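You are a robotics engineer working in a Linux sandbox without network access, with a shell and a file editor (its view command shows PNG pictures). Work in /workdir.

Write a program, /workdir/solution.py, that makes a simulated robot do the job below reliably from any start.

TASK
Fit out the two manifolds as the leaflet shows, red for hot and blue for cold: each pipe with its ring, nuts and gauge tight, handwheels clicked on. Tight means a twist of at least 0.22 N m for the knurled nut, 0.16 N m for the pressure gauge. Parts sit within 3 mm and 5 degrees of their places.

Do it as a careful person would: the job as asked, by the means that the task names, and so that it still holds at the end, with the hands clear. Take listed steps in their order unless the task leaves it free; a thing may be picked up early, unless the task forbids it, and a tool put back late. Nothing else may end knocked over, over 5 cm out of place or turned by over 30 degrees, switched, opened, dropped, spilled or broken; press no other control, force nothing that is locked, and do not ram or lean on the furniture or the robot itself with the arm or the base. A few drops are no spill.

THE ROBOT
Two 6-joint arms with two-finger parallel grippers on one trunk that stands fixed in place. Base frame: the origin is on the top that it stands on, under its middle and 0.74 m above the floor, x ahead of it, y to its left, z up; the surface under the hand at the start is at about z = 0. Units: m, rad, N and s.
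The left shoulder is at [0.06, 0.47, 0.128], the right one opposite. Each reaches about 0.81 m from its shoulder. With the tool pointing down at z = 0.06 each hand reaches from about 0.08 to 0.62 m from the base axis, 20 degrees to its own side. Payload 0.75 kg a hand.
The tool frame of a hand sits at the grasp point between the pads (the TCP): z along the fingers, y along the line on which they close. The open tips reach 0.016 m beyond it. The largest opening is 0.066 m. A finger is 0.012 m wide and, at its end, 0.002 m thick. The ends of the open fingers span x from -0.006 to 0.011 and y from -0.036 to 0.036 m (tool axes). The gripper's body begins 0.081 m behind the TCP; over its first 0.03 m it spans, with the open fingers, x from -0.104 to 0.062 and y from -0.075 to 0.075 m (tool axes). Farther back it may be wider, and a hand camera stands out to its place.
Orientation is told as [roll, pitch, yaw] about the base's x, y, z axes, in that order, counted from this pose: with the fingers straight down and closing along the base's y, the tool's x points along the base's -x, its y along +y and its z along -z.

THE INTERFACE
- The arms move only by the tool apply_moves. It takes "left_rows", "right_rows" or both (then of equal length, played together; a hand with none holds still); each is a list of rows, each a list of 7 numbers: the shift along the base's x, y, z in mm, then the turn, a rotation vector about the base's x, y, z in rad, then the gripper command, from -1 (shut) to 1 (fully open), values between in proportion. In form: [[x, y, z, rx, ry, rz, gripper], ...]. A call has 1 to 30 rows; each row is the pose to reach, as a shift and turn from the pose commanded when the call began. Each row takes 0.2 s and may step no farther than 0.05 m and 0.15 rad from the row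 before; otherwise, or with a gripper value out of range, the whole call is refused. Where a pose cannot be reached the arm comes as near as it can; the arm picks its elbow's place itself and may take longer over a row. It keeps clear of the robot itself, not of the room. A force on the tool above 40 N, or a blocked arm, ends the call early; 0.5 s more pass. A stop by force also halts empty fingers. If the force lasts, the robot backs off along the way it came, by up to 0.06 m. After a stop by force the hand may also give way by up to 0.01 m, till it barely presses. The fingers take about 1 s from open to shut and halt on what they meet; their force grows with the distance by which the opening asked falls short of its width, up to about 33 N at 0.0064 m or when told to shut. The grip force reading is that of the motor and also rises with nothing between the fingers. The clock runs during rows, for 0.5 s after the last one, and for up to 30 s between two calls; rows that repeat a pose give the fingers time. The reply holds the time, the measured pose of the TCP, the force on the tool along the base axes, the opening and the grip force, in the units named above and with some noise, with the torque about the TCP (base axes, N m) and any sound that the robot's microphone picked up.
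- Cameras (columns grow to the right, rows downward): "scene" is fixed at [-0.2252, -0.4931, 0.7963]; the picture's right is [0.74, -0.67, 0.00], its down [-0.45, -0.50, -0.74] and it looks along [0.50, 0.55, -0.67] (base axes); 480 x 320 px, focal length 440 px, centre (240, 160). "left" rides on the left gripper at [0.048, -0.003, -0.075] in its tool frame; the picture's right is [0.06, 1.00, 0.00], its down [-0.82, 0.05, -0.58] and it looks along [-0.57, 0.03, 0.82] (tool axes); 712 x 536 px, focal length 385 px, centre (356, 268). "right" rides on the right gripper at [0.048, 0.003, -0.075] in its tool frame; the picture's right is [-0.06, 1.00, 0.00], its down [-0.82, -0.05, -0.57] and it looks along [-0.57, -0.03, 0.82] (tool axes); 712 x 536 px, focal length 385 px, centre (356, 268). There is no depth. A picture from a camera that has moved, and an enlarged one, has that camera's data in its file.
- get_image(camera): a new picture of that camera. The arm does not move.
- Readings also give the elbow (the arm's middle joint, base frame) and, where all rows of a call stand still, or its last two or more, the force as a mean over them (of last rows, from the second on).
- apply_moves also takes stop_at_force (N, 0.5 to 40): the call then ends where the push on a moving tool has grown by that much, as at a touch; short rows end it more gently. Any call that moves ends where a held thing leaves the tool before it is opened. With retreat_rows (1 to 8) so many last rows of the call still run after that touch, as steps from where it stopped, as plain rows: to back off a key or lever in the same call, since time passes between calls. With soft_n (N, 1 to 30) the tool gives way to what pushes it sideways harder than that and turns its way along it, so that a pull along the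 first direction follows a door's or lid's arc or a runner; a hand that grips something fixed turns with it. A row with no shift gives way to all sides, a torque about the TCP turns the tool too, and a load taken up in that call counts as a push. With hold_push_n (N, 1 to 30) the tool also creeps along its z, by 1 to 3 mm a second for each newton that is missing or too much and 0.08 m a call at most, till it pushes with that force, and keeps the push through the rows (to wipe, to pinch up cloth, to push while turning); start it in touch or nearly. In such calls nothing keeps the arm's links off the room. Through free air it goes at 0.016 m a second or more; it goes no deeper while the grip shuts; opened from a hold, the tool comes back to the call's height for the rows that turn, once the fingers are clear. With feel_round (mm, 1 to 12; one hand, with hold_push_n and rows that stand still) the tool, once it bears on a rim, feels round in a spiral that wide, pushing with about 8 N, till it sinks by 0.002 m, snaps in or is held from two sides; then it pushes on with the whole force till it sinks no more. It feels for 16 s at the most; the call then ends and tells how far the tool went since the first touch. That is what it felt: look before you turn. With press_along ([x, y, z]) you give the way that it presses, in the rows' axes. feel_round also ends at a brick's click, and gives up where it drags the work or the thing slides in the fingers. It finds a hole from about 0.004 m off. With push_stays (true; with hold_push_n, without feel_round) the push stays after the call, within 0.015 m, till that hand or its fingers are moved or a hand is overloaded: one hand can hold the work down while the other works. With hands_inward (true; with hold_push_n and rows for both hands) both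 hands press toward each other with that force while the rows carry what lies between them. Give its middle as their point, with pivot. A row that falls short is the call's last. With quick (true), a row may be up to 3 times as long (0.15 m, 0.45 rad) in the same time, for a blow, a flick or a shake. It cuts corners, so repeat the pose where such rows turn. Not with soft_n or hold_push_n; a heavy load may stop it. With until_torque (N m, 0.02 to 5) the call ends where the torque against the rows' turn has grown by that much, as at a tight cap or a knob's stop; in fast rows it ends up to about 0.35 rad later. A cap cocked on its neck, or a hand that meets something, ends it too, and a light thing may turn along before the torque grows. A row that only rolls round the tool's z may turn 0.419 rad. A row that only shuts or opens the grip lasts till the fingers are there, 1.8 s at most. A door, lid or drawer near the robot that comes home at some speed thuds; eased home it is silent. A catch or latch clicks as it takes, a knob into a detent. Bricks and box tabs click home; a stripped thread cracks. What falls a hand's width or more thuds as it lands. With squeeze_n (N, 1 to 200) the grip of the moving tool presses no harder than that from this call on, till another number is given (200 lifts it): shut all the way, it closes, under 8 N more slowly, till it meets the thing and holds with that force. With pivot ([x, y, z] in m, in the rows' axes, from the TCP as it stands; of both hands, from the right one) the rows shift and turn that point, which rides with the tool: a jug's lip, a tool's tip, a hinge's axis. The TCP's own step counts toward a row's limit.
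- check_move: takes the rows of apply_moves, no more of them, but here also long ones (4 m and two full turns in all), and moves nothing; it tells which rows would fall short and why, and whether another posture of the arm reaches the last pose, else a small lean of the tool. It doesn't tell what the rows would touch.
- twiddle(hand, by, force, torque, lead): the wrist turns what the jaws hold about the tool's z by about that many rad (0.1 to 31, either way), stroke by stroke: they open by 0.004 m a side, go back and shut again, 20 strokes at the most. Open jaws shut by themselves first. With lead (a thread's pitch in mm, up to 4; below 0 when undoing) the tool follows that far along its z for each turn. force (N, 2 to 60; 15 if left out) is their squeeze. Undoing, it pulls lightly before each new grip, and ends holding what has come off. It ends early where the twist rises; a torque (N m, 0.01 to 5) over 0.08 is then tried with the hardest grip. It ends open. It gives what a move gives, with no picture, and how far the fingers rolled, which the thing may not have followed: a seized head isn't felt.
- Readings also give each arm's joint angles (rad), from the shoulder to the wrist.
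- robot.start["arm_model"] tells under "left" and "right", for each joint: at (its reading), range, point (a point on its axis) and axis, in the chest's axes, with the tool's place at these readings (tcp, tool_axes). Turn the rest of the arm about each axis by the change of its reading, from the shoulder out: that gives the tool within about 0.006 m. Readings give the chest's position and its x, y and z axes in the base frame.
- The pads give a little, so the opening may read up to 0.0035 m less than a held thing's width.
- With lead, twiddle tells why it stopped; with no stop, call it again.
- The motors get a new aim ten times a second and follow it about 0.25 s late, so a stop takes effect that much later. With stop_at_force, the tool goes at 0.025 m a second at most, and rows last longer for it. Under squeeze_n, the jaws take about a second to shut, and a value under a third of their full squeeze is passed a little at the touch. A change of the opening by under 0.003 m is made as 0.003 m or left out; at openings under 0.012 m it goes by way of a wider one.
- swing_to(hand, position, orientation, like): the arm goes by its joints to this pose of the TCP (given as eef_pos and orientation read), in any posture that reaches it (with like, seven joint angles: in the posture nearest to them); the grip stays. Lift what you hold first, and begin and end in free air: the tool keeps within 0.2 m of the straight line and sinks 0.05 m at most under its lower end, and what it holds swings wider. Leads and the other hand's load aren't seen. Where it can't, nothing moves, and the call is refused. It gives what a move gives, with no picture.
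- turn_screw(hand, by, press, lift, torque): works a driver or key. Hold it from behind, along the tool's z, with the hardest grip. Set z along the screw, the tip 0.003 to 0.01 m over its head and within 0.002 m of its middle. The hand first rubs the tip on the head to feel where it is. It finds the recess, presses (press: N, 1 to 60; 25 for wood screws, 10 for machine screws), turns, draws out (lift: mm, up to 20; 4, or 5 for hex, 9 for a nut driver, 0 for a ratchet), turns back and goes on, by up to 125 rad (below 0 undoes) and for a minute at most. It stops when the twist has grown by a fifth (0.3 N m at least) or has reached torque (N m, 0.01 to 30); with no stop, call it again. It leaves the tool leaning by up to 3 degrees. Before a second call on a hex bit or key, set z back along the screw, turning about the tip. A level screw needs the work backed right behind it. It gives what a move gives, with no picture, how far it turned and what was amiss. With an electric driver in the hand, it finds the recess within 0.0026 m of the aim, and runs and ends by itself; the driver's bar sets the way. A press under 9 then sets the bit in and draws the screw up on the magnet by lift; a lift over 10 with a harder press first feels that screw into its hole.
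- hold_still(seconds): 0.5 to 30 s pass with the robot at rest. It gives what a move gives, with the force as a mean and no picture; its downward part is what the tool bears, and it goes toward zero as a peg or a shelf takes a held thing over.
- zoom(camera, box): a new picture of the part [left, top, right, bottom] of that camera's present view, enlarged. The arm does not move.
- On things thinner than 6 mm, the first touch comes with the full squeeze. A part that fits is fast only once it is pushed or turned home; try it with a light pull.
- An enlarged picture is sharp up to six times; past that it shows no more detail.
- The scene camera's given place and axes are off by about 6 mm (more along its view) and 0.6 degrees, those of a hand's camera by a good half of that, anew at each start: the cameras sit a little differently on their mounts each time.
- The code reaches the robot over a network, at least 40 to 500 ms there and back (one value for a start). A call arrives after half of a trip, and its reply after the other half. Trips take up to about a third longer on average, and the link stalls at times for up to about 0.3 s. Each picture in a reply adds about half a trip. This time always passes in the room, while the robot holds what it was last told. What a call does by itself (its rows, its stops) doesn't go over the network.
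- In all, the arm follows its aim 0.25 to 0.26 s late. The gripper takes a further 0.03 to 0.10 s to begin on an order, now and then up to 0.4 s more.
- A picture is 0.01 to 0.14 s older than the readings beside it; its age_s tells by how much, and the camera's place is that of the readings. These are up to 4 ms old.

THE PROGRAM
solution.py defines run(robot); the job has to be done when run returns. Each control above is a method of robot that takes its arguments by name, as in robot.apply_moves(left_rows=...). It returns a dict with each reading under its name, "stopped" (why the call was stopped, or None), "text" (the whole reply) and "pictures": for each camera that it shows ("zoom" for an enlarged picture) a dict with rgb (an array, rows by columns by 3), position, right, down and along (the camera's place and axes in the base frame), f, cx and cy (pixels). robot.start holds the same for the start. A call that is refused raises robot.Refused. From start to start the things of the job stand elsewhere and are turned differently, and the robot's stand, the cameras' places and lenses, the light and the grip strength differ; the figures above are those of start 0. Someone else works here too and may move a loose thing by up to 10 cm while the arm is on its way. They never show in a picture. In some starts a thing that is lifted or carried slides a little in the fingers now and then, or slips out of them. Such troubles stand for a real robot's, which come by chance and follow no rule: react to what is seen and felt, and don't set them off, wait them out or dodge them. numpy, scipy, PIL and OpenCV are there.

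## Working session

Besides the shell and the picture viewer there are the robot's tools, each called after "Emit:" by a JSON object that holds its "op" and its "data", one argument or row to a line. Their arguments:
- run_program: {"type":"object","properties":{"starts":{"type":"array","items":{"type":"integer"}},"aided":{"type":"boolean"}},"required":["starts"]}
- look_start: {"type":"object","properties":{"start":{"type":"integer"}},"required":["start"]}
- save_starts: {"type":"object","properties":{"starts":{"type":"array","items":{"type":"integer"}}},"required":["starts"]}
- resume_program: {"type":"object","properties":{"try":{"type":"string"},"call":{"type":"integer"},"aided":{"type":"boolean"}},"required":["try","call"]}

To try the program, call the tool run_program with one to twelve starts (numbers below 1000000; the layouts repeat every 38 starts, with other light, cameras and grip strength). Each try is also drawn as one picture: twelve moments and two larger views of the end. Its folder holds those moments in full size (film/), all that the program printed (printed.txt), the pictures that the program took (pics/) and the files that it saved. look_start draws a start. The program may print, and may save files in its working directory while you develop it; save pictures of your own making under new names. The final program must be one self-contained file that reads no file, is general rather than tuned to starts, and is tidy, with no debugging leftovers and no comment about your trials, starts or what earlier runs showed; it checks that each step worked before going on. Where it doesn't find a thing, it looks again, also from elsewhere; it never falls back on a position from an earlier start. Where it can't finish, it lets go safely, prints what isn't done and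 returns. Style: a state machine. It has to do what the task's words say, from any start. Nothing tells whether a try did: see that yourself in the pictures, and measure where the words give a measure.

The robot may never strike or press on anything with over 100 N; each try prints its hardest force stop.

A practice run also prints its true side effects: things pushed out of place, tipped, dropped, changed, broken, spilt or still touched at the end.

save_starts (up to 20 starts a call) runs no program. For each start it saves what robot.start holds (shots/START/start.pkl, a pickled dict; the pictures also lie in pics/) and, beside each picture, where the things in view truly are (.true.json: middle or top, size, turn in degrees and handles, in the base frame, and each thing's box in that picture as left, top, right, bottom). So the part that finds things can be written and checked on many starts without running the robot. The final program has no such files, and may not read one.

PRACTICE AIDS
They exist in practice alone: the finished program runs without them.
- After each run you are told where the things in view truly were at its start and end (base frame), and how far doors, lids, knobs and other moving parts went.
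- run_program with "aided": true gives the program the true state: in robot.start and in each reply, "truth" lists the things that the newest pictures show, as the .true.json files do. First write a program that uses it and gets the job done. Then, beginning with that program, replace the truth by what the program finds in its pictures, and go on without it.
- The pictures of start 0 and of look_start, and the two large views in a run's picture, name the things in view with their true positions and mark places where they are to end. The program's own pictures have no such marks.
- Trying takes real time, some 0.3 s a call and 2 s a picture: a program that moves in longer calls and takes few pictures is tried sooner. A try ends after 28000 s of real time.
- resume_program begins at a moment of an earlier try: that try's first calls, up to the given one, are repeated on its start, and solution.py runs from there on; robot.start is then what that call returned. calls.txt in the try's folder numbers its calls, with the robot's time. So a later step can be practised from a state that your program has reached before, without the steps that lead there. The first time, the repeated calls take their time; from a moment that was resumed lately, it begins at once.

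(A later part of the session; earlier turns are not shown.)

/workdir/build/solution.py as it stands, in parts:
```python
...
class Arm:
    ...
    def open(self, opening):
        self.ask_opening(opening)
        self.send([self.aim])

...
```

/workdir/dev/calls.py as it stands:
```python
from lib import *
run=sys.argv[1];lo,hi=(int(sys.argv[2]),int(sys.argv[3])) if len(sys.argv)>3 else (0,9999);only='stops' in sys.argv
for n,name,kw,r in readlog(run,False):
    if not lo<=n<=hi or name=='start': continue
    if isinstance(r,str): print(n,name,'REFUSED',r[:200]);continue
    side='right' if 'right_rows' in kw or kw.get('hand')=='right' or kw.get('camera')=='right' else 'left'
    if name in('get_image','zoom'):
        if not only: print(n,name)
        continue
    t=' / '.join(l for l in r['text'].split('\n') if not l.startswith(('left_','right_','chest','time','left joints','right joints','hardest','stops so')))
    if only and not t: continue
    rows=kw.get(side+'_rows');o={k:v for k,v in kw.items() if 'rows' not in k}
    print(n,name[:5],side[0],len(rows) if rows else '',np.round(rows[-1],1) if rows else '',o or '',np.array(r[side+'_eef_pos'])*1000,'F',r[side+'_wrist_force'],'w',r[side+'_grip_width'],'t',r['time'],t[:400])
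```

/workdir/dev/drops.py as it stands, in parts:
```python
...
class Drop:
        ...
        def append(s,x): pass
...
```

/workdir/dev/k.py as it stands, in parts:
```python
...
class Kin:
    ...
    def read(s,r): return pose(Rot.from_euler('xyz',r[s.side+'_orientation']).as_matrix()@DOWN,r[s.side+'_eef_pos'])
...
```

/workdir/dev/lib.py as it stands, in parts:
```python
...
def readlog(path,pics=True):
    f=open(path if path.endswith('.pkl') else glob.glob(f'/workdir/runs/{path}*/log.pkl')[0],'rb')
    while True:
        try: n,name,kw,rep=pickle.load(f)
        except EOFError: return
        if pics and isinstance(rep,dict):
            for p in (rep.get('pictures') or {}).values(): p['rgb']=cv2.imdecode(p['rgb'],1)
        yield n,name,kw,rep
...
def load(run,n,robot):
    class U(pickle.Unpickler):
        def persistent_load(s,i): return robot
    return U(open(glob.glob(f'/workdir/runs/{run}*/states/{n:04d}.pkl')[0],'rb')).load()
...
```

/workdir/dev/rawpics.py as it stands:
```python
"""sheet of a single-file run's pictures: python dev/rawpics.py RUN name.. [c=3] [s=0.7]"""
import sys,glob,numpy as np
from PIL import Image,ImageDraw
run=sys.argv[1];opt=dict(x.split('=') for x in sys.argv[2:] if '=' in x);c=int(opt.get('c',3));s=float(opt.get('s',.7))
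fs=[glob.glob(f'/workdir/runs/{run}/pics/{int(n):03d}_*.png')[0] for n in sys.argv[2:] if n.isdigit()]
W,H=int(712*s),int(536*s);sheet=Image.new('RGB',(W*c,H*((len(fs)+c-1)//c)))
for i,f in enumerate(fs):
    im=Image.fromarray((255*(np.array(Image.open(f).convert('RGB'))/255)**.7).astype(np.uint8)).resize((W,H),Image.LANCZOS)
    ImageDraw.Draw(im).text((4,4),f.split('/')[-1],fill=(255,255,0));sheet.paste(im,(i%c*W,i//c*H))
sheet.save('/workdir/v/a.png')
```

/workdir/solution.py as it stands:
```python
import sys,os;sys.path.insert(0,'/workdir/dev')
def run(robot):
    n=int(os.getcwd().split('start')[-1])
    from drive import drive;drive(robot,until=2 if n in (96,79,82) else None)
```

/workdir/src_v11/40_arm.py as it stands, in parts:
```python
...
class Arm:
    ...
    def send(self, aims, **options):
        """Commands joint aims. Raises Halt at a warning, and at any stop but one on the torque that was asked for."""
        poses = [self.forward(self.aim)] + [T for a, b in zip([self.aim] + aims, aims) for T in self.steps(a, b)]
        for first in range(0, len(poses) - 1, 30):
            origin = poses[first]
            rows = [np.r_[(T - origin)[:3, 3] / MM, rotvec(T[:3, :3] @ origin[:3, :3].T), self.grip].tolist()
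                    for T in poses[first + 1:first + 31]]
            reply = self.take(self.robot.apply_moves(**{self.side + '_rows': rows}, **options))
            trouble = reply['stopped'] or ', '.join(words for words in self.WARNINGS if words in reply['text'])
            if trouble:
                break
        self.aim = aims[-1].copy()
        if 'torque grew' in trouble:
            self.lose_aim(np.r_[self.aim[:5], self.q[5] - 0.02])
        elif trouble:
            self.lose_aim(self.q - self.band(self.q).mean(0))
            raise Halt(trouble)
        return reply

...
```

```bash
cd /workdir; cp fallback_v11.py solution.py; for r in 96 79 82; do echo == $r; grep -v "^[0-9]* t[0-9]* \(SURVEY\|WAKE\)" runs/042_start$r/trace.txt | cut -c1-150 | head -34; done; python - <<'P'
import json,glob
for r,ns in (('041_start96',(57,83,91,245,257)),('040_start79',(61,87,95,139)),('040_start82',(43,82))):
    for n in ns:
        j=json.load(open(f'/workdir/runs/{r}/pics/{n:03d}_left.json'));print(r,n,j.get('position') or j)
P
```

```text
== 96
2 t4 FIND_PLATE l 
26 t56 SEARCH r 
   found red pipe [272.6 366.8 44.0] lean 0.0 s 0.65
   found red pipe [392.8 365.9 44.0] lean 0.0 s 0.61
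31 t72 CHOOSE l red pipe on the hot manifold
   left [272.6 366.8 44.0] tilt 0.00 q [-0.5 -0.2 2.4 0.0 1.0 0.1] crowd 0.1
31 t72 APPROACH l 
   examine 33 red pipe s 0.76 moved [-0.5 -0.4 -0.3] T-me [1.5 -0.1 0.3] tilt 0
33 t78 GRASP l 
   miss [1.5 0.3 1.7] w 0.0146 hold [1.9 -0.0 23.3]
36 t84 CARRY l 
36 t84 AIM l 
   hold 38 share 0.74 shift [0.5 -0.1 -0.9] turn 0.4 T-me [0.6 0.3 -0.7] tilt 0
   entry [0.0 0.0 0.0] slack [-0.0 -0.2 -0.1] tilt 0.01 q5 -0.1
38 t89 INSERT l 
   foot [-1.0 0.5 0.9] F 10.2
49 t106 RELEASE l 
51 t108 CHECK l 
   examine 53 red pipe s 0.84 moved [0.2 -0.0 -0.6] T-me [-0.2 0.1 0.6] tilt 0
53 t111 DONE l 
53 t111 CHOOSE l red pipe on the hot manifold
   left [392.8 365.9 44.0] tilt 0.00 q [-0.3 0.1 2.0 0.0 1.0 -0.0] crowd 0.1
53 t111 APPROACH l 
   examine 55 red pipe s 0.80 moved [0.2 0.1 -1.5] T-me [0.4 0.3 1.5] tilt 0
55 t116 GRASP l 
   miss [0.3 0.4 0.7] w 0.0144 hold [3.2 -0.0 24.3]
58 t122 CARRY l 
58 t122 AIM l 
   hold 60 share 0.89 shift [1.6 -0.1 -1.6] turn 0.4 T-me [0.7 -0.5 -0.3] tilt 0
   entry [0.0 0.0 0.0] slack [-0.0 0.0 0.0] tilt 0.01 q5 0.3
60 t127 INSERT l 
   foot [-0.3 0.3 0.7] F 5.1
68 t139 RELEASE l 
70 t142 CHECK l 
== 79
2 t3 FIND_PLATE l 
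26 t56 SEARCH r 
   found red pipe [268.6 312.9 44.0] lean 0.0 s 0.68
   found red pipe [390.1 312.9 44.0] lean 0.0 s 0.61
31 t68 CHOOSE l red pipe on the hot manifold
   left [268.6 312.9 44.0] tilt 0.00 q [-0.6 -0.2 2.3 0.0 1.0 -0.1] crowd 0.1
31 t68 APPROACH l 
   nosight 33 43 0.93
   examine 33 red pipe s 0.74 moved [0.6 0.4 0.9] T-me [0.2 -0.3 -0.9] tilt 0
33 t74 GRASP l 
   miss [0.3 0.1 0.8] w 0.0146 hold [3.2 -0.0 24.2]
36 t78 CARRY l 
36 t78 AIM l 
   hold 38 share 0.89 shift [0.3 -0.0 -0.2] turn 0.1 T-me [0.2 -0.6 -1.3] tilt 0
   entry [0.0 0.0 0.0] slack [0.1 -0.3 -0.0] tilt 0.00 q5 0.1
38 t84 INSERT l 
   foot [0.2 -0.7 0.7] F 17.1
46 t94 RELEASE l 
48 t96 CHECK l 
   examine 50 red pipe s 0.89 moved [-0.3 -0.2 -0.1] T-me [0.3 0.1 0.1] tilt 0
50 t98 DONE l 
50 t98 CHOOSE l red pipe on the hot manifold
   left [390.1 312.9 44.0] tilt 0.00 q [-0.4 0.2 1.9 0.0 1.1 0.1] crowd 0.1
50 t98 APPROACH l 
   examine 52 red pipe s 0.75 moved [-0.8 0.1 1.3] T-me [0.3 -0.5 -1.3] tilt 0
52 t103 GRASP l 
   miss [-0.3 -1.2 0.5] w 0.0146 hold [3.7 0.0 24.6]
55 t107 CARRY l 
55 t107 AIM l 
   hold 57 share 0.89 shift [0.2 0.2 -0.6] turn 1.1 T-me [0.4 -0.5 -1.1] tilt 1
   entry [0.0 0.0 0.0] slack [-0.0 -0.3 0.2] tilt 0.02 q5 0.2
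57 t112 INSERT l 
   foot [0.2 0.0 1.4] F 7.0
64 t121 RELEASE l 
== 82
2 t3 FIND_PLATE l 
26 t50 SEARCH r 
   nosight 31 41 1.00
   found red pipe [385.3 364.4 44.0] lean 0.0 s 0.63
   found red pipe [265.6 364.9 44.0] lean 0.0 s 0.61
31 t62 CHOOSE l red pipe on the hot manifold
   left [385.3 364.4 44.0] tilt 0.00 q [-0.3 0.1 2.0 0.0 1.0 -0.1] crowd 0.1
31 t62 APPROACH l 
   examine 33 red pipe s 0.85 moved [0.5 -1.0 -0.7] T-me [0.3 0.1 0.7] tilt 0
33 t67 GRASP l 
   miss [0.4 0.9 1.0] w 0.0144 hold [3.0 -0.0 24.0]
36 t72 CARRY l 
36 t72 AIM l 
   hold 38 share 0.87 shift [0.9 -0.1 -1.3] turn 0.3 T-me [0.7 -0.4 -0.9] tilt 0
   entry [0.0 0.0 0.0] slack [0.0 0.2 -0.1] tilt 0.01 q5 -0.1
38 t76 INSERT l 
   foot [-1.0 0.7 1.3] F 8.3
48 t88 RELEASE l 
50 t90 CHECK l 
   examine 52 red pipe s 0.89 moved [-0.2 0.3 0.0] T-me [0.1 -0.3 -0.0] tilt 0
52 t92 DONE l 
52 t92 CHOOSE l red pipe on the hot manifold
   left [265.6 364.9 44.0] tilt 0.00 q [-0.5 -0.2 2.4 0.0 1.0 0.1] crowd 0.1
52 t92 APPROACH l 
   nosight 54 42 0.93
   examine 54 red pipe s 0.72 moved [-0.4 -0.6 0.6] T-me [0.9 -0.3 -0.6] tilt 0
54 t97 GRASP l 
   miss [0.4 0.4 1.9] w 0.0144 hold [3.1 -0.0 23.1]
57 t101 CARRY l 
57 t101 AIM l 
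   hold 59 share 0.85 shift [-0.1 0.1 -0.3] turn 0.7 T-me [-0.1 -0.1 -0.5] tilt 0
   entry [0.0 0.0 0.0] slack [0.0 0.2 -0.0] tilt 0.01 q5 0.3
59 t106 INSERT l 
   foot [0.1 -1.0 0.6] F 10.7
041_start96 57 [0.2259, 0.3871, 0.1911]
041_start96 83 [0.3434, 0.3765, 0.2146]
041_start96 91 [0.3431, 0.3755, 0.2135]
041_start96 245 [0.2472, 0.1499, 0.2379]
041_start96 257 [0.4041, 0.3777, 0.1913]
040_start79 61 [0.2288, 0.3377, 0.1892]
040_start79 87 [0.3449, 0.3261, 0.2109]
040_start79 95 [0.3451, 0.3264, 0.211]
040_start79 139 [0.4039, 0.3245, 0.1885]
040_start82 43 [0.3412, 0.3745, 0.1883]
040_start82 82 [0.2276, 0.3886, 0.1925]
```

```bash
cd /workdir; grep -n -B14 -A22 "HALT" runs/042_start98/trace.txt | cut -c1-170 | sed -n 1,70p; echo; grep -n "found " runs/042_start99/trace.txt | cut -c1-100;  grep -n -A30 "^516 " runs/042_start99/trace.txt | cut -c1-170
```

```text
219-   stroke to -2.02 w 0.0326 off [0.5 0.8 98.0]
220-   stroke to -1.33 w 0.0326 off [1.2 0.4 98.7]
221-   stroke to -0.64 w 0.0318 off [-0.3 0.0 98.8]
222-   stroke to 0.05 w 0.0318 off [-0.3 0.1 98.7]
223-   stroke to 0.74 w 0.0318 off [-0.4 0.1 98.5]
224-   stroke to 1.43 w 0.0318 off [-0.3 -0.0 98.4]
225-   stroke to 2.11 w 0.03 off [8.0 -0.4 99.1]
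226-410 t705 TIGHTEN l 
227- 0.41 0.42 0.41422 t719 DONE l 
228-422 t719 CHOOSE l nut on the cold manifold
229-   left [67.4 -212.1 12.5] tilt 0.60 q [-1.5 1.0 0.7 -0.4 0.9 -2.3] crowd 0.2
230-422 t719 APPROACH l 
231-   examine 424 nut s 0.91 moved [0.1 1.0 0.8] T-me [0.6 -0.1 -0.3] tilt 0
232-424 t726 GRASP l 
233:   !! HALT 425 something is in the way
234-427 t731 CHOOSE l nut on the cold manifold
235-   left [67.4 -211.1 13.3] tilt 0.60 q [-1.5 1.0 0.7 -0.4 1.0 0.8] crowd 0.2
236-427 t731 APPROACH l 
237-   examine 429 nut s 0.79 moved [0.7 1.2 0.4] T-me [-0.1 -1.3 -0.7] tilt 0
238-429 t738 GRASP l 
239:   !! HALT 430 something is in the way
240-432 t743 CHOOSE l nut on the cold manifold
241-   right [68.1 -209.9 13.7] tilt 0.20 q [1.5 -0.2 2.5 0.0 0.6 -0.0] crowd 0.1
242-433 t750 APPROACH r 
243-   examine 435 nut s 0.85 moved [-1.3 0.3 0.9] T-me [1.2 -1.6 -1.6] tilt 0
244-435 t754 GRASP r 
245-   miss [-1.8 1.1 0.1] w 0.0318 hold [5.0 -0.0 8.9]
246-439 t759 CARRY r 
247-439 t759 SET_DOWN r 
248-   hold 442 share 0.82 shift [0.1 -0.0 -0.2] turn 0.2 T-me [0.7 0.1 -0.7] tilt 0
249-447 t775 CHOOSE r nut on the cold manifold
250-   left [162.7 89.6 12.5] tilt 0.00 q [-1.3 0.3 1.9 -0.0 1.0 1.6] crowd 0.5
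251-448 t782 APPROACH l 
252-   examine 450 nut s 0.90 moved [0.9 -0.2 0.6] T-me [0.3 0.2 -0.1] tilt 0
253-450 t788 GRASP l 
254-   miss [1.8 -0.6 -0.8] w 0.0311 hold [1.7 0.0 9.8]
255-455 t795 CARRY l 
256-455 t795 AIM l 
257-   hold 457 share 0.76 shift [1.0 -0.0 -0.3] turn 0.5 T-me [0.8 -0.7 -0.3] tilt 0
258-   entry [0.2 -0.1 0.3] slack [-0.1 -0.1 0.1] tilt 0.01 q5 -0.0
259-457 t801 INSERT l 
260-   foot [-0.5 0.4 0.7] F 8.2
261-468 t815 RELEASE l 

5:   found red pipe [268.9 465.0 44.0] lean 0.0 s 0.85
6:   found red pipe [389.0 464.3 44.0] lean 0.0 s 0.77
7:   found blue pipe [329.3 465.2 44.0] lean 0.0 s 0.87
8:   found blue pipe [449.8 464.5 44.0] lean 0.0 s 0.82
9:   found ring [188.5 533.7 4.5] lean 0.0 s 0.84
10:   found ring [494.5 344.1 4.5] lean 0.0 s 0.84
11:   found ring [195.9 580.4 4.5] lean 0.0 s 0.83
12:   found ring [352.0 577.9 4.5] lean 0.0 s 0.81
13:   found nut [163.9 53.3 12.5] lean 0.0 s 0.91
14:   found nut [186.4 217.3 12.5] lean 0.0 s 0.76
15:   found nut [432.7 -113.0 12.5] lean 0.0 s 0.72
16:   found nut [323.6 -63.1 12.5] lean 0.0 s 0.68
17:   found red handwheel [477.7 102.6 9.5] lean 0.0 s 0.87
18:   found blue handwheel [600.2 -43.6 9.5] lean 0.0 s 0.86
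22:   found gauge [449.7 17.3 21.0] lean 0.9 s 0.73
290:516 t999 DONE l 
291:516 t999 CHOOSE l gauge on the cold manifold
292:516 t999 INSPECT l 
293-   inspected gauge [450.8 16.5 20.3] lean 54 az 131 s 0.82 T-me [-0.4 -0.1 0.7] tilt 54
294-520 t1010 CHOOSE l gauge on the cold manifold
295-   left [450.8 16.5 20.3] tilt 0.54 q [-0.9 0.6 1.4 -0.0 0.6 0.0] crowd 0.1
296-520 t1010 APPROACH l 
297-   examine 522 gauge s 0.84 moved [-0.6 0.5 0.7] T-me [0.2 -0.6 0.0] tilt 54
298-522 t1029 GRASP l 
299-   miss [1.1 0.9 -0.2] w 0.0483 hold [0.3 -0.0 15.8]
300-526 t1035 CARRY l 
301-526 t1035 AIM l 
302-   hold 528 share 0.96 shift [1.1 -0.0 0.2] turn 3.6 T-me [1.0 -0.2 0.1] tilt 1
303-   entry [0.0 0.0 0.0] slack [0.3 0.0 -0.0] tilt 0.34 q5 0.0
304-528 t1040 INSERT l 
305-   foot [-0.3 0.6 0.5] F 16.7
306-533 t1047 RELEASE l 
307-535 t1050 SCREW l 
308-   stroke to 2.71 w 0.049 off [-0.9 0.4 109.7]
309-   stroke to 2.71 w 0.0486 off [-1.1 0.6 108.2]
310-   stroke to 2.71 w 0.0486 off [-0.3 0.1 110.5]
311-   stroke to -2.02 w 0.0486 off [0.4 0.7 111.3]
312-   stroke to -1.33 w 0.0486 off [0.7 0.2 111.2]
313-   stroke to -0.64 w 0.0486 off [0.7 -0.1 110.9]
314-   stroke to 0.05 w 0.0486 off [0.3 -0.5 110.8]
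315-   stroke to 0.73 w 0.0486 off [-0.3 -0.8 111.0]
316-568 t1115 TIGHTEN l 
317- 0.39 0.36 0.36580 t1129 DONE l 
318-580 t1129 CHOOSE l 
319-580 t1129 FINISH l 
320-cpu {'wake': 0, 'find_plate': 1, 'survey': 3, 'search': 55, 'choose': 13, 'approach': 4, 'grasp': 0, 'carry': 1, 'aim': 5, 'insert': 1, 'release': 0, 'check': 3, 'don
```

```bash
cd /workdir/dev; python calls.py 042_start98 423 431 | cut -c1-250; cd ..;  ls runs/041_start98/pics | grep png | tr '\n' ' '; echo; ls runs/041_start99/pics | grep png | tr '\n' ' '
```

```text
423 apply l 27 [-197.3 -246.9  -35.7   -0.3    0.6    1.1    0.4]  [  77.1 -190.3   58.8] F [-0.9, 1.5, 1.4] w 0.0477 t 726.1 
424 get_image
425 apply l 6 [ -5.8 -16.  -38.3  -0.   -0.   -0.    0.4]  [  71.7 -205.7   27.1] F [-1.7, 19.8, 3.4] w 0.0477 t 728.2 
426 apply l 1 [ 1.7 -2.2 21.4 -0.  -0.  -0.   0.4]  [  72.4 -206.4   29.3] F [-1.0, 8.9, -5.7] w 0.0477 t 729.1 
427 apply l 6 [ 1.   0.6 53.5 -0.  -0.   0.   0.4]  [  73.5 -211.    86.4] F [-2.2, 16.0, -4.9] w 0.0477 t 730.9 
428 apply l 30 [  4.6  15.1 -41.9  -0.8  -1.7  -2.5   0.4]  [  76.8 -194.6   52.5] F [1.9, -12.2, 1.6] w 0.0477 t 738.3 
429 get_image
430 apply l 5 [ -8.8 -13.8 -25.5   0.   -0.   -0.    0.4]  [  70.7 -207.7   33.5] F [-3.5, 28.9, -0.9] w 0.0477 t 740.3 
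431 apply l 1 [ 2.8 -1.6 24.5 -0.  -0.  -0.   0.4]  [  70.9 -207.9   34.2] F [1.2, -5.7, -4.2] w 0.0477 t 741.1 
000_left.png 000_right.png 000_scene.png 006_left.png 009_left.png 011_left.png 014_left.png 016_left.png 019_left.png 021_left.png 025_right.png 028_right.png 030_right.png 033_right.png 035_right.png 040_left.png 043_left.png 045_left.png 048_left.png 060_left.png 076_left.png 079_left.png 086_left.png 103_left.png 106_left.png 115_left.png 127_left.png 130_left.png 137_left.png 151_left.png 153_left.png 160_left.png 177_left.png 181_left.png 187_left.png 202_left.png 204_left.png 210_left.png 228_left.png 230_left.png 237_left.png 251_left.png 253_left.png 260_left.png 264_left.png 270_left.png 382_left.png 391_left.png 478_left.png 484_left.png 554_left.png 561_left.png 636_right.png 641_right.png 649_left.png 658_left.png 683_left.png 691_left.png 712_left.png 718_left.png 
000_left.png 000_right.png 000_scene.png 006_left.png 009_left.png 011_left.png 014_left.png 016_left.png 019_left.png 022_left.png 026_right.png 028_right.png 031_right.png 033_right.png 037_left.png 040_left.png 043_left.png 045_left.png 048_left.png 052_right.png 055_right.png 057_right.png 061_left.png 067_left.png 079_left.png 081_left.png 087_left.png 098_left.png 101_left.png 106_left.png 116_left.png 119_left.png 124_left.png 134_left.png 137_left.png 142_left.png 157_left.png 160_left.png 167_left.png 182_left.png 184_left.png 191_left.png 193_left.png 206_left.png 209_left.png 214_left.png 226_left.png 228_left.png 230_left.png 237_left.png 306_left.png 314_left.png 374_left.png 379_left.png 449_left.png 457_left.png 532_left.png 538_left.png 562_left.png 571_left.png 574_right.png 581_right.png 591_left.png 593_left.png 595_left.png 597_left.png 600_left.png 602_left.png 607_left.png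 628_left.png 630_left.png 633_left.png 640_left.png 
```

```bash
cd /workdir; python dev/rawpics.py 041_start98 253 260 264 270 210 237 c=3 s=0.75; cp v/a.png v/b.png; python dev/rawpics.py 041_start99 184 191 193 206 562 571 574 581 591 602 607 628 630 633 640 c=4 s=0.6;  awk '$4=="get_image"{printf "%s@%s ", $1,$2}' runs/041_start99/calls.txt
```

```text
5@7.7 7@13.1 9@16.3 11@20.6 13@24.5 15@27.6 17@34.1 20@42.7 22@47.4 24@51.3 26@55.2 29@64.3 31@71.0 33@78.2 35@81.5 37@86.0 40@95.4 42@99.6 44@103.9 47@141.6 52@151.2 62@164.7 64@169.5 69@179.2 79@192.4 81@198.5 86@208.2 95@219.6 97@224.6 102@234.7 111@246.0 113@252.8 118@263.1 131@281.2 134@290.8 140@303.9 154@324.1 156@331.2 162@345.6 164@349.5 176@367.3 178@373.6 183@384.6 194@401.4 196@407.3 198@414.0 204@426.9 269@536.6 276@549.2 333@649.6 338@660.0 404@785.8 412@805.0 484@926.8 490@938.9 513@969.0 522@981.8 525@991.9 532@1006.3 541@1028.6 543@1034.3 545@1038.6 547@1073.3 549@1076.1 551@1080.3 556@1090.4 577@1120.9 579@1126.5 581@1145.3 588@1158.3 
```

View /workdir/v/b.png

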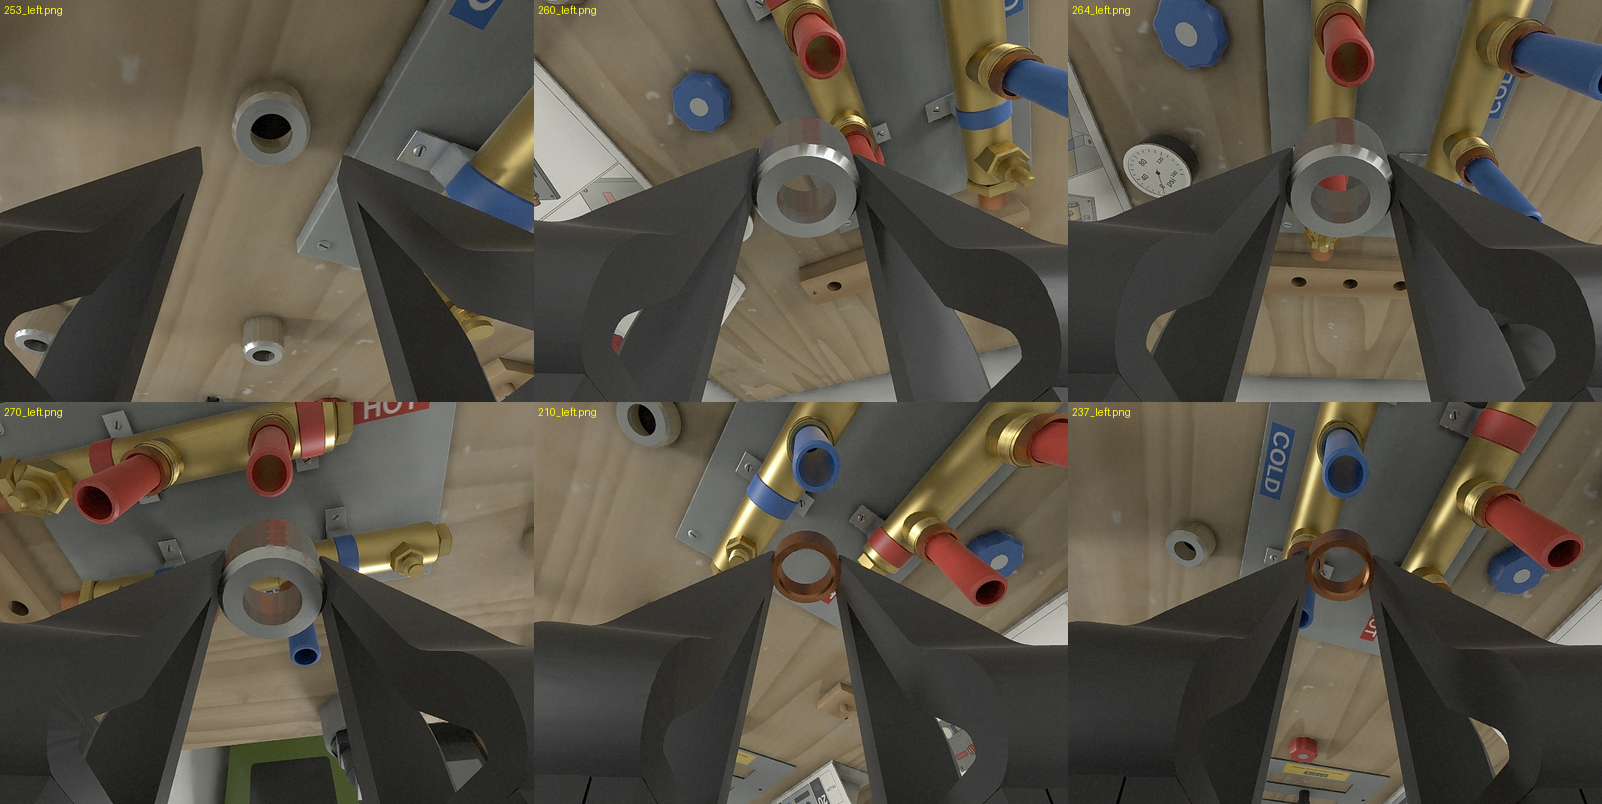

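View /workdir/v/a.png

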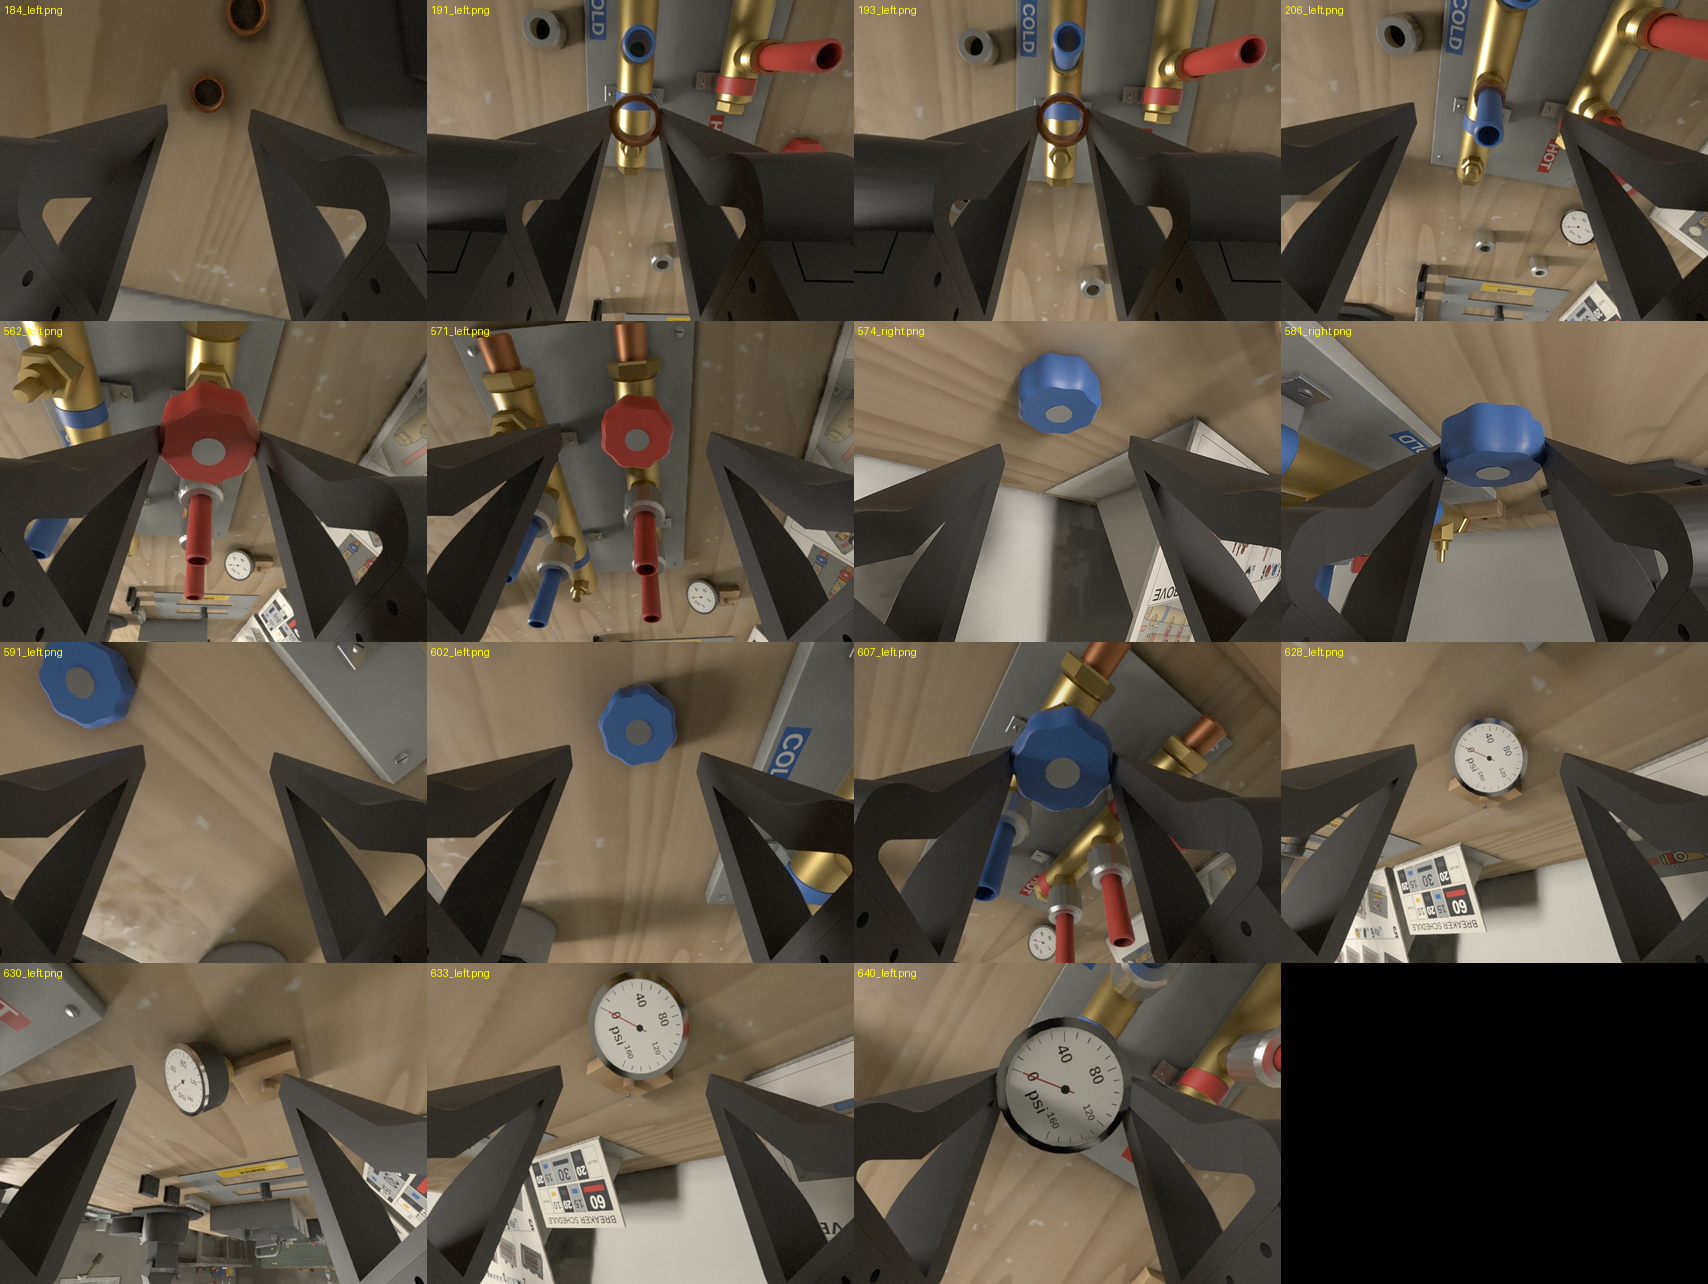

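```bash
cd /workdir/dev; cat lib.py | head -70; cat texts.py; python texts.py '03[1-9]_start*' 'snap' 2>&1 | tail -8 | cut -c1-250
```

```text
import glob,pickle,sys,os,json,time
for _f in sorted(glob.glob('/workdir/src/[0-8]*.py')): exec(compile(open(_f).read(),_f,'exec'),globals())
np.set_printoptions(precision=2,suppress=True,linewidth=200)
def show(view,items=(),gamma=.7):
    im=(255*(view.rgb.clip(0,255)/255)**gamma).astype(np.uint8);im[view.free==0]//=2
    for shape,T,*rest in items:
        E=shape.edges(inverse(T)[:3,3],rest[0] if rest else ());Q,uv,n=view.project(T,E)
        for u in uv[view.sees(uv)]: cv2.circle(im,tuple(np.round(u*8).astype(int)),6,(0,255,0),-1,cv2.LINE_AA,3)
    return im
def sheet(ims,cols=2,name='a',scale=1):
    h=max(i.shape[0] for i in ims);w=max(i.shape[1] for i in ims)
    ims=[np.pad(i,((0,h-i.shape[0]),(0,w-i.shape[1]),(0,0))) for i in ims];ims+=[ims[0]*0]*(-len(ims)%cols)
    im=np.vstack([np.hstack(ims[i:i+cols]) for i in range(0,len(ims),cols)])
    if scale!=1: im=cv2.resize(im,None,fx=scale,fy=scale,interpolation=cv2.INTER_AREA if scale<1 else cv2.INTER_CUBIC)
    cv2.imwrite(f'/workdir/v/{name}.png',im[...,::-1])
MD=np.array([1000]*3+[57.3]*3)
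class Logged:
    """Dev wrapper: numbers the calls and streams them to log.pkl."""
    def __init__(s,robot,n=0):
        s.r=robot;s.n=n;s.start=robot.start;s.Refused=robot.Refused;s.f=open('log.pkl','wb');s.last=robot.start;s.truth=robot.start.get('truth');s.put('start',{},robot.start)
    def put(s,name,kw,rep):
        if isinstance(rep,dict) and rep.get('pictures'):
            rep={**rep,'pictures':{k:{**p,'rgb':cv2.imencode('.png',p['rgb'],[cv2.IMWRITE_PNG_COMPRESSION,1])[1]} for k,p in rep['pictures'].items()}}
        pickle.dump((s.n,name,kw,rep),s.f);s.f.flush()
    def __getattr__(s,name):
        def call(**kw):
            s.n+=1
            try: rep=getattr(s.r,name)(**kw)
            except s.Refused as e: s.put(name,kw,str(e));raise
            s.put(name,kw,rep)
            if 'time' in rep and 'left_eef_pos' in rep: s.last=rep
            if rep.get('truth'): s.truth=rep['truth']
            return rep
        return call
def readlog(path,pics=True):
    f=open(path if path.endswith('.pkl') else glob.glob(f'/workdir/runs/{path}*/log.pkl')[0],'rb')
    while True:
        try: n,name,kw,rep=pickle.load(f)
        except EOFError: return
        if pics and isinstance(rep,dict):
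            for p in (rep.get('pictures') or {}).values(): p['rgb']=cv2.imdecode(p['rgb'],1)
        yield n,name,kw,rep
class _P(pickle.Pickler):
    def persistent_id(s,o): return 'robot' if isinstance(o,(Logged,Replay)) else None
def save(obj,robot,tag=''):
    os.makedirs('states',exist_ok=True);_P(open(f'states/{robot.n:04d}.pkl','wb')).dump(obj);print(f'[saved {robot.n} {tag}]')
def load(run,n,robot):
    class U(pickle.Unpickler):
        def persistent_load(s,i): return robot
    return U(open(glob.glob(f'/workdir/runs/{run}*/states/{n:04d}.pkl')[0],'rb')).load()
class Replay:
    class Refused(Exception): pass
    def __init__(s,run,n=0):
        s.it=readlog(run);s.n,_,_,s.start=next(s.it);s.last=s.start
        while s.n<n: s.n,_,_,s.last=next(s.it)
    def __getattr__(s,name):
        def call(**kw):
            s.n,nm,k,rep=next(s.it);assert nm==name,(s.n,nm,name)
            if isinstance(rep,str): raise s.Refused(rep)
            if rep.get('truth'): s.truth=rep['truth']
            return rep
        return call
def down(p,yaw=0,tilt=0,toward=0): return pose(turn(-tilt*about_z(toward)@Y)@about_z(yaw)@DOWN,p)
def travel(a,T,h=.2,**kw):
    now=a.tool();path=[];q=a.q
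    if now[2,3]<h-.005: path+=a.straight(shifted(now,Z*(h-now[2,3])));q=path[-1]
    over=shifted(T,Z*max(0,h-T[2,3]));e=a.joints(over);n=int(abs((e-q)/[.09,.09,.1,.13,.13,.13]).max())+1
    path+=list(np.linspace(q,e,n+1)[1:])
    if T[2,3]<h: path+=a.straight(T,since=e)
    else: path+=[e]
"""texts.py GLOB : unusual lines in the replies"""
from lib import *
import collections,re
for run in sorted(glob.glob(f'/workdir/runs/{sys.argv[1]}/log.pkl')):
    c=collections.defaultdict(list)
    for n,name,kw,r in readlog(run,False):
        if not isinstance(r,dict) or 'text' not in r or name=='start': continue
        for l in r['text'].split('\n'):
            if l and not l.startswith(('left_','right_','chest','time','left joints','right joints','hardest','stops so')) and 'torque grew' not in l and name!='get_image' and l!='heard: snap':
                c[re.sub(r'[\d.]+','#',l)[:70]].append((n,*re.findall(r'up to (\d+) N',l)))
    c={k:v for k,v in c.items() if re.search(sys.argv[2] if len(sys.argv)>2 else '.',k)}
    if c: print(run[14:-8],{k:(len(v),v[:6]) for k,v in c.items()})
```

```bash
cd /workdir/dev; cat > wheels.py <<'P'
"""for each snap: the state, force, and the wheel's true height later"""
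from lib import *
import re
for run in sorted(sum((glob.glob(f'/workdir/runs/{g}') for g in sys.argv[1:]),[])):
    if not os.path.exists(run+'/log.pkl') or not os.path.exists(run+'/trace.txt'): continue
    st=[(int(m[1]),m[2]) for m in re.finditer(r'(?:^|\s)(\d+) t\d+ ([A-Z_]+) [lr]',open(run+'/trace.txt').read())]
    snaps=[];hs={};heard=set()
    for n,name,kw,r in readlog(run+'/log.pkl',False):
        if not isinstance(r,dict): continue
        for l in r.get('text','').split('\n'):
            if 'heard' in l and 'snap' in l: snaps.append((n,[s for k,s in st if k<n][-1],r['left_wrist_force'][2]))
        for t in r.get('truth') or []:
            if t['name']=='valve handwheel' and t['centre'][2]>.08 and t['centre'][2]<.093: hs.setdefault(round(t['centre'][0],2),[]).append((n,round(t['centre'][2]*1000,1),t['tilt']))
    if snaps: print(run[14:],snaps,{k:(v[0],v[-1]) for k,v in hs.items()})
P
python wheels.py '03[1-9]_*' '042_*' | cut -c1-260
```

```text
031_start0 [(614, 'PRESS', 26.3)] {}
031_start14 [(527, 'PRESS', 27.8), (569, 'PRESS', 25.0)] {0.36: ((516, 91.0, 0), (637, 90.0, 0)), 0.27: ((558, 91.0, 0), (637, 90.0, 0))}
031_start20 [(536, 'PRESS', 28.7), (575, 'PRESS', 25.0)] {0.36: ((525, 91.0, 1), (653, 90.0, 0)), 0.27: ((566, 91.0, 0), (653, 90.0, 0))}
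031_start27 [(517, 'PRESS', 27.9), (541, 'PRESS', 26.6)] {0.36: ((508, 92.0, 0), (612, 90.0, 0)), 0.27: ((533, 91.0, 0), (612, 90.0, 0))}
031_start29 [(526, 'PRESS', 26.3), (552, 'PRESS', 19.6)] {0.36: ((515, 91.0, 1), (621, 90.0, 0)), 0.27: ((543, 91.0, 0), (621, 90.0, 0))}
031_start3 [(579, 'PRESS', 33.7), (619, 'PRESS', 29.6)] {0.36: ((567, 91.0, 0), (705, 90.0, 0)), 0.27: ((610, 91.0, 1), (705, 90.0, 0))}
031_start32 [(494, 'PRESS', 23.8), (522, 'PRESS', 33.7)] {0.36: ((484, 91.0, 0), (613, 90.0, 0)), 0.27: ((512, 91.0, 0), (613, 90.0, 0))}
031_start33 [(540, 'PRESS', 26.6), (567, 'PRESS', 30.6)] {0.36: ((530, 91.0, 0), (647, 90.0, 0)), 0.27: ((557, 91.0, 0), (647, 90.0, 0))}
031_start5 [(472, 'PRESS', 28.0), (494, 'PRESS', 27.9)] {0.36: ((461, 92.0, 6), (553, 90.0, 0)), 0.27: ((485, 91.0, 0), (553, 90.0, 0))}
031_start9 [(473, 'PRESS', 28.3), (496, 'PRESS', 26.2)] {0.36: ((462, 91.0, 0), (578, 90.0, 0)), 0.27: ((487, 91.0, 1), (578, 90.0, 0))}
033_start17 [(1162, 'PRESS', 29.3), (1195, 'PRESS', 27.8)] {0.36: ((1151, 91.0, 0), (1302, 90.0, 0)), 0.27: ((1184, 91.0, 0), (1302, 90.0, 0))}
033_start18 [(502, 'PRESS', 25.7), (528, 'PRESS', 29.0)] {0.36: ((492, 91.0, 0), (593, 90.0, 0)), 0.27: ((519, 92.0, 5), (593, 90.0, 0))}
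033_start19 [(539, 'PRESS', 28.8), (580, 'PRESS', 29.8)] {0.36: ((527, 91.0, 1), (652, 90.0, 0)), 0.27: ((571, 91.0, 0), (652, 90.0, 0))}
033_start21 [(543, 'PRESS', 28.5), (565, 'PRESS', 29.5)] {0.36: ((532, 91.0, 1), (641, 90.0, 0)), 0.27: ((556, 91.0, 1), (641, 90.0, 0))}
033_start22 [(493, 'PRESS', 24.9), (520, 'PRESS', 29.5)] {0.36: ((481, 91.0, 1), (586, 90.0, 0)), 0.27: ((508, 92.0, 1), (586, 90.0, 0))}
033_start24 [(565, 'PRESS', 29.0), (587, 'PRESS', 24.6)] {0.36: ((553, 91.0, 1), (663, 90.0, 0)), 0.27: ((578, 91.0, 0), (663, 90.0, 0))}
033_start26 [(538, 'PRESS', 31.4), (578, 'PRESS', 28.5)] {0.36: ((526, 91.0, 1), (670, 90.0, 0)), 0.27: ((568, 92.0, 6), (670, 90.0, 0))}
033_start28 [(515, 'PRESS', 30.2), (539, 'PRESS', 25.8)] {0.36: ((502, 91.0, 0), (615, 90.0, 0)), 0.27: ((529, 91.0, 1), (615, 90.0, 0))}
036_start17 [(832, 'PRESS', 23.1), (860, 'PRESS', 27.3)] {0.36: ((824, 91.0, 0), (979, 90.0, 0)), 0.27: ((851, 91.0, 2), (979, 90.0, 0))}
036_start40 [(566, 'PRESS', 29.4)] {0.36: ((555, 91.0, 0), (750, 90.0, 0))}
036_start41 [(580, 'PRESS', 30.3), (620, 'PRESS', 27.5)] {0.36: ((569, 91.0, 1), (734, 90.0, 0)), 0.27: ((611, 91.0, 1), (734, 90.0, 0))}
036_start68 [(547, 'PRESS', 28.6), (584, 'PRESS', 24.2)] {0.36: ((531, 91.0, 1), (663, 90.0, 0)), 0.27: ((571, 91.0, 0), (663, 90.0, 0))}
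036_start69 [(558, 'PRESS', 26.8), (579, 'PRESS', 24.0)] {0.36: ((548, 92.0, 0), (640, 90.0, 0)), 0.27: ((570, 91.0, 1), (640, 90.0, 0))}
036_start73 [(521, 'PRESS', 26.7), (544, 'PRESS', 29.7)] {0.36: ((509, 91.0, 0), (623, 90.0, 0)), 0.27: ((535, 91.0, 0), (546, 90.0, 0))}
036_start74 [(560, 'PRESS', 27.5), (595, 'PRESS', 30.9)] {0.36: ((548, 91.0, 1), (699, 90.0, 0)), 0.27: ((585, 91.0, 1), (699, 90.0, 0))}
036_start75 [(562, 'PRESS', 27.6), (600, 'PRESS', 28.7)] {0.36: ((550, 92.0, 0), (671, 90.0, 0)), 0.27: ((589, 91.0, 1), (671, 90.0, 0))}
037_start17 [(525, 'PRESS', 28.4), (552, 'PRESS', 28.5)] {0.36: ((514, 91.0, 1), (624, 90.0, 0)), 0.27: ((542, 92.0, 0), (624, 90.0, 0))}
037_start18 [(517, 'PRESS', 23.5), (540, 'PRESS', 24.0)] {0.36: ((505, 91.0, 0), (640, 90.0, 0)), 0.27: ((531, 92.0, 5), (640, 90.0, 0))}
037_start55 [(502, 'PRESS', 29.7), (529, 'PRESS', 25.5)] {0.36: ((490, 92.0, 0), (594, 90.0, 0)), 0.27: ((520, 91.0, 0), (594, 90.0, 0))}
037_start56 [(504, 'PRESS', 26.4), (527, 'PRESS', 25.2)] {0.36: ((494, 92.0, 1), (595, 90.0, 0)), 0.27: ((518, 91.0, 5), (595, 90.0, 0))}
037_start57 [(577, 'PRESS', 27.6), (616, 'PRESS', 30.8)] {0.36: ((565, 91.0, 0), (685, 90.0, 0)), 0.27: ((606, 91.0, 0), (685, 90.0, 0))}
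037_start58 [(544, 'PRESS', 20.4), (587, 'PRESS', 24.5)] {0.36: ((534, 91.0, 0), (681, 90.0, 0)), 0.27: ((574, 91.0, 1), (681, 90.0, 0))}
037_start59 [(601, 'PRESS', 20.9), (625, 'PRESS', 28.0)] {0.36: ((590, 91.0, 1), (712, 90.0, 0)), 0.27: ((615, 92.0, 1), (712, 90.0, 0))}
037_start64 [(669, 'PRESS', 24.1), (710, 'PRESS', 23.7)] {0.36: ((657, 92.0, 0), (827, 90.0, 0)), 0.27: ((701, 92.0, 5), (827, 90.0, 0))}
037_start65 [(496, 'PRESS', 24.5), (522, 'PRESS', 3.7)] {0.36: ((487, 91.0, 0), (879, 90.0, 0)), 0.27: ((514, 91.0, 0), (879, 90.0, 0))}
037_start68 [(636, 'PRESS', 24.0), (671, 'PRESS', 29.7)] {0.36: ((622, 92.0, 5), (775, 90.0, 0)), 0.27: ((658, 92.0, 0), (775, 90.0, 0))}
039_start18 [(497, 'PRESS', 26.1), (522, 'PRESS', 28.9)] {0.36: ((487, 92.0, 1), (589, 90.0, 0)), 0.27: ((512, 91.0, 4), (589, 90.0, 0))}
039_start57 [(582, 'PRESS', 24.5), (617, 'PRESS', 28.9)] {0.36: ((571, 91.0, 0), (685, 90.0, 0)), 0.27: ((608, 91.0, 0), (685, 90.0, 0))}
039_start65 [(529, 'PRESS', 27.9), (560, 'PRESS', 30.3)] {0.36: ((519, 92.0, 0), (622, 90.0, 0)), 0.27: ((551, 91.0, 0), (622, 90.0, 0))}
039_start68 [(666, 'PRESS', 26.4), (696, 'PRESS', 24.2)] {0.36: ((658, 91.0, 0), (829, 90.0, 0)), 0.27: ((684, 91.0, 1), (829, 90.0, 0))}
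039_start76 [(511, 'PRESS', 23.3), (533, 'PRESS', 26.6)] {0.36: ((500, 91.0, 1), (644, 90.0, 0)), 0.27: ((523, 91.0, 0), (644, 90.0, 0))}
039_start77 [(612, 'PRESS', 29.7), (634, 'PRESS', 29.2)] {0.36: ((599, 92.0, 1), (705, 90.0, 0)), 0.27: ((624, 91.0, 1), (705, 90.0, 0))}
042_start98 [(563, 'PRESS', 26.9), (586, 'PRESS', 27.4)] {0.36: ((551, 91.0, 1), (660, 90.0, 0)), 0.27: ((575, 91.0, 1), (660, 90.0, 0))}
042_start99 [(478, 'PRESS', 28.2), (515, 'PRESS', 28.3)] {0.36: ((468, 91.0, 0), (581, 90.0, 0)), 0.27: ((507, 91.0, 1), (581, 90.0, 0))}
```

```bash
cd /workdir; python dev/rawpics.py 041_start99 532 538 562 571 c=2 s=1; sed -n 484,525p runs/041_start99/calls.txt | sed 's/apply_moves//' | tr '\n' ';'; python - <<'P'
import json
for n in (532,538,562,571):
    j=json.load(open(f'/workdir/runs/041_start99/pics/{n:03d}_left.json'));print(n,j)
P
```

```text
484 926.8 s get_image;485 929.0 s ;486 930.1 s ;487 931.1 s ;488 933.0 s ;489 938.6 s ;490 938.9 s get_image;491 940.3 s ;492 941.4 s ;493 942.6 s ;494 943.7 s ;495 944.9 s ;496 946.0 s ;497 947.2 s ;498 948.5 s ;499 949.9 s ;500 951.2 s ;501 952.4 s ;502 953.7 s ;503 954.9 s ;504 956.3 s ;505 957.4 s ;506 958.8 s ;507 959.9 s ;508 961.2 s ;509 962.4 s ;510 963.4 s ;511 965.3 s ;512 968.7 s ;513 969.0 s get_image;514 970.4 s ;515 971.8 s ;516 972.9 s ;517 974.3 s ;518 975.6 s ;519 976.6 s ;520 978.6 s ;521 981.6 s ;522 981.8 s get_image;523 986.5 s ;524 991.7 s ;525 991.9 s get_image;532 {'position': [0.4538, 0.1672, 0.1317], 'right': [0.9478, 0.3189, -0.0062], 'down': [0.232, -0.6758, 0.6996], 'along': [0.2189, -0.6645, -0.7145], 'f': 385.1, 'cx': 356.0, 'cy': 268.0, 'age_s': 0.026}
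538 {'position': [0.3168, 0.3821, 0.1957], 'right': [0.6583, 0.7528, -0.0014], 'down': [0.5411, -0.4719, 0.6961], 'along': [0.5234, -0.459, -0.718], 'f': 385.1, 'cx': 356.0, 'cy': 268.0, 'age_s': 0.04}
562 {'position': [0.3555, 0.4008, 0.1977], 'right': [0.9955, 0.093, -0.0178], 'down': [0.0792, -0.7147, 0.6949], 'along': [0.0519, -0.6932, -0.7189], 'f': 385.1, 'cx': 356.0, 'cy': 268.0, 'age_s': 0.047}
571 {'position': [0.3661, 0.3994, 0.2235], 'right': [0.9967, -0.0797, -0.013], 'down': [-0.0596, -0.8347, 0.5475], 'along': [-0.0545, -0.545, -0.8368], 'f': 385.1, 'cx': 356.0, 'cy': 268.0, 'age_s': 0.042}
```

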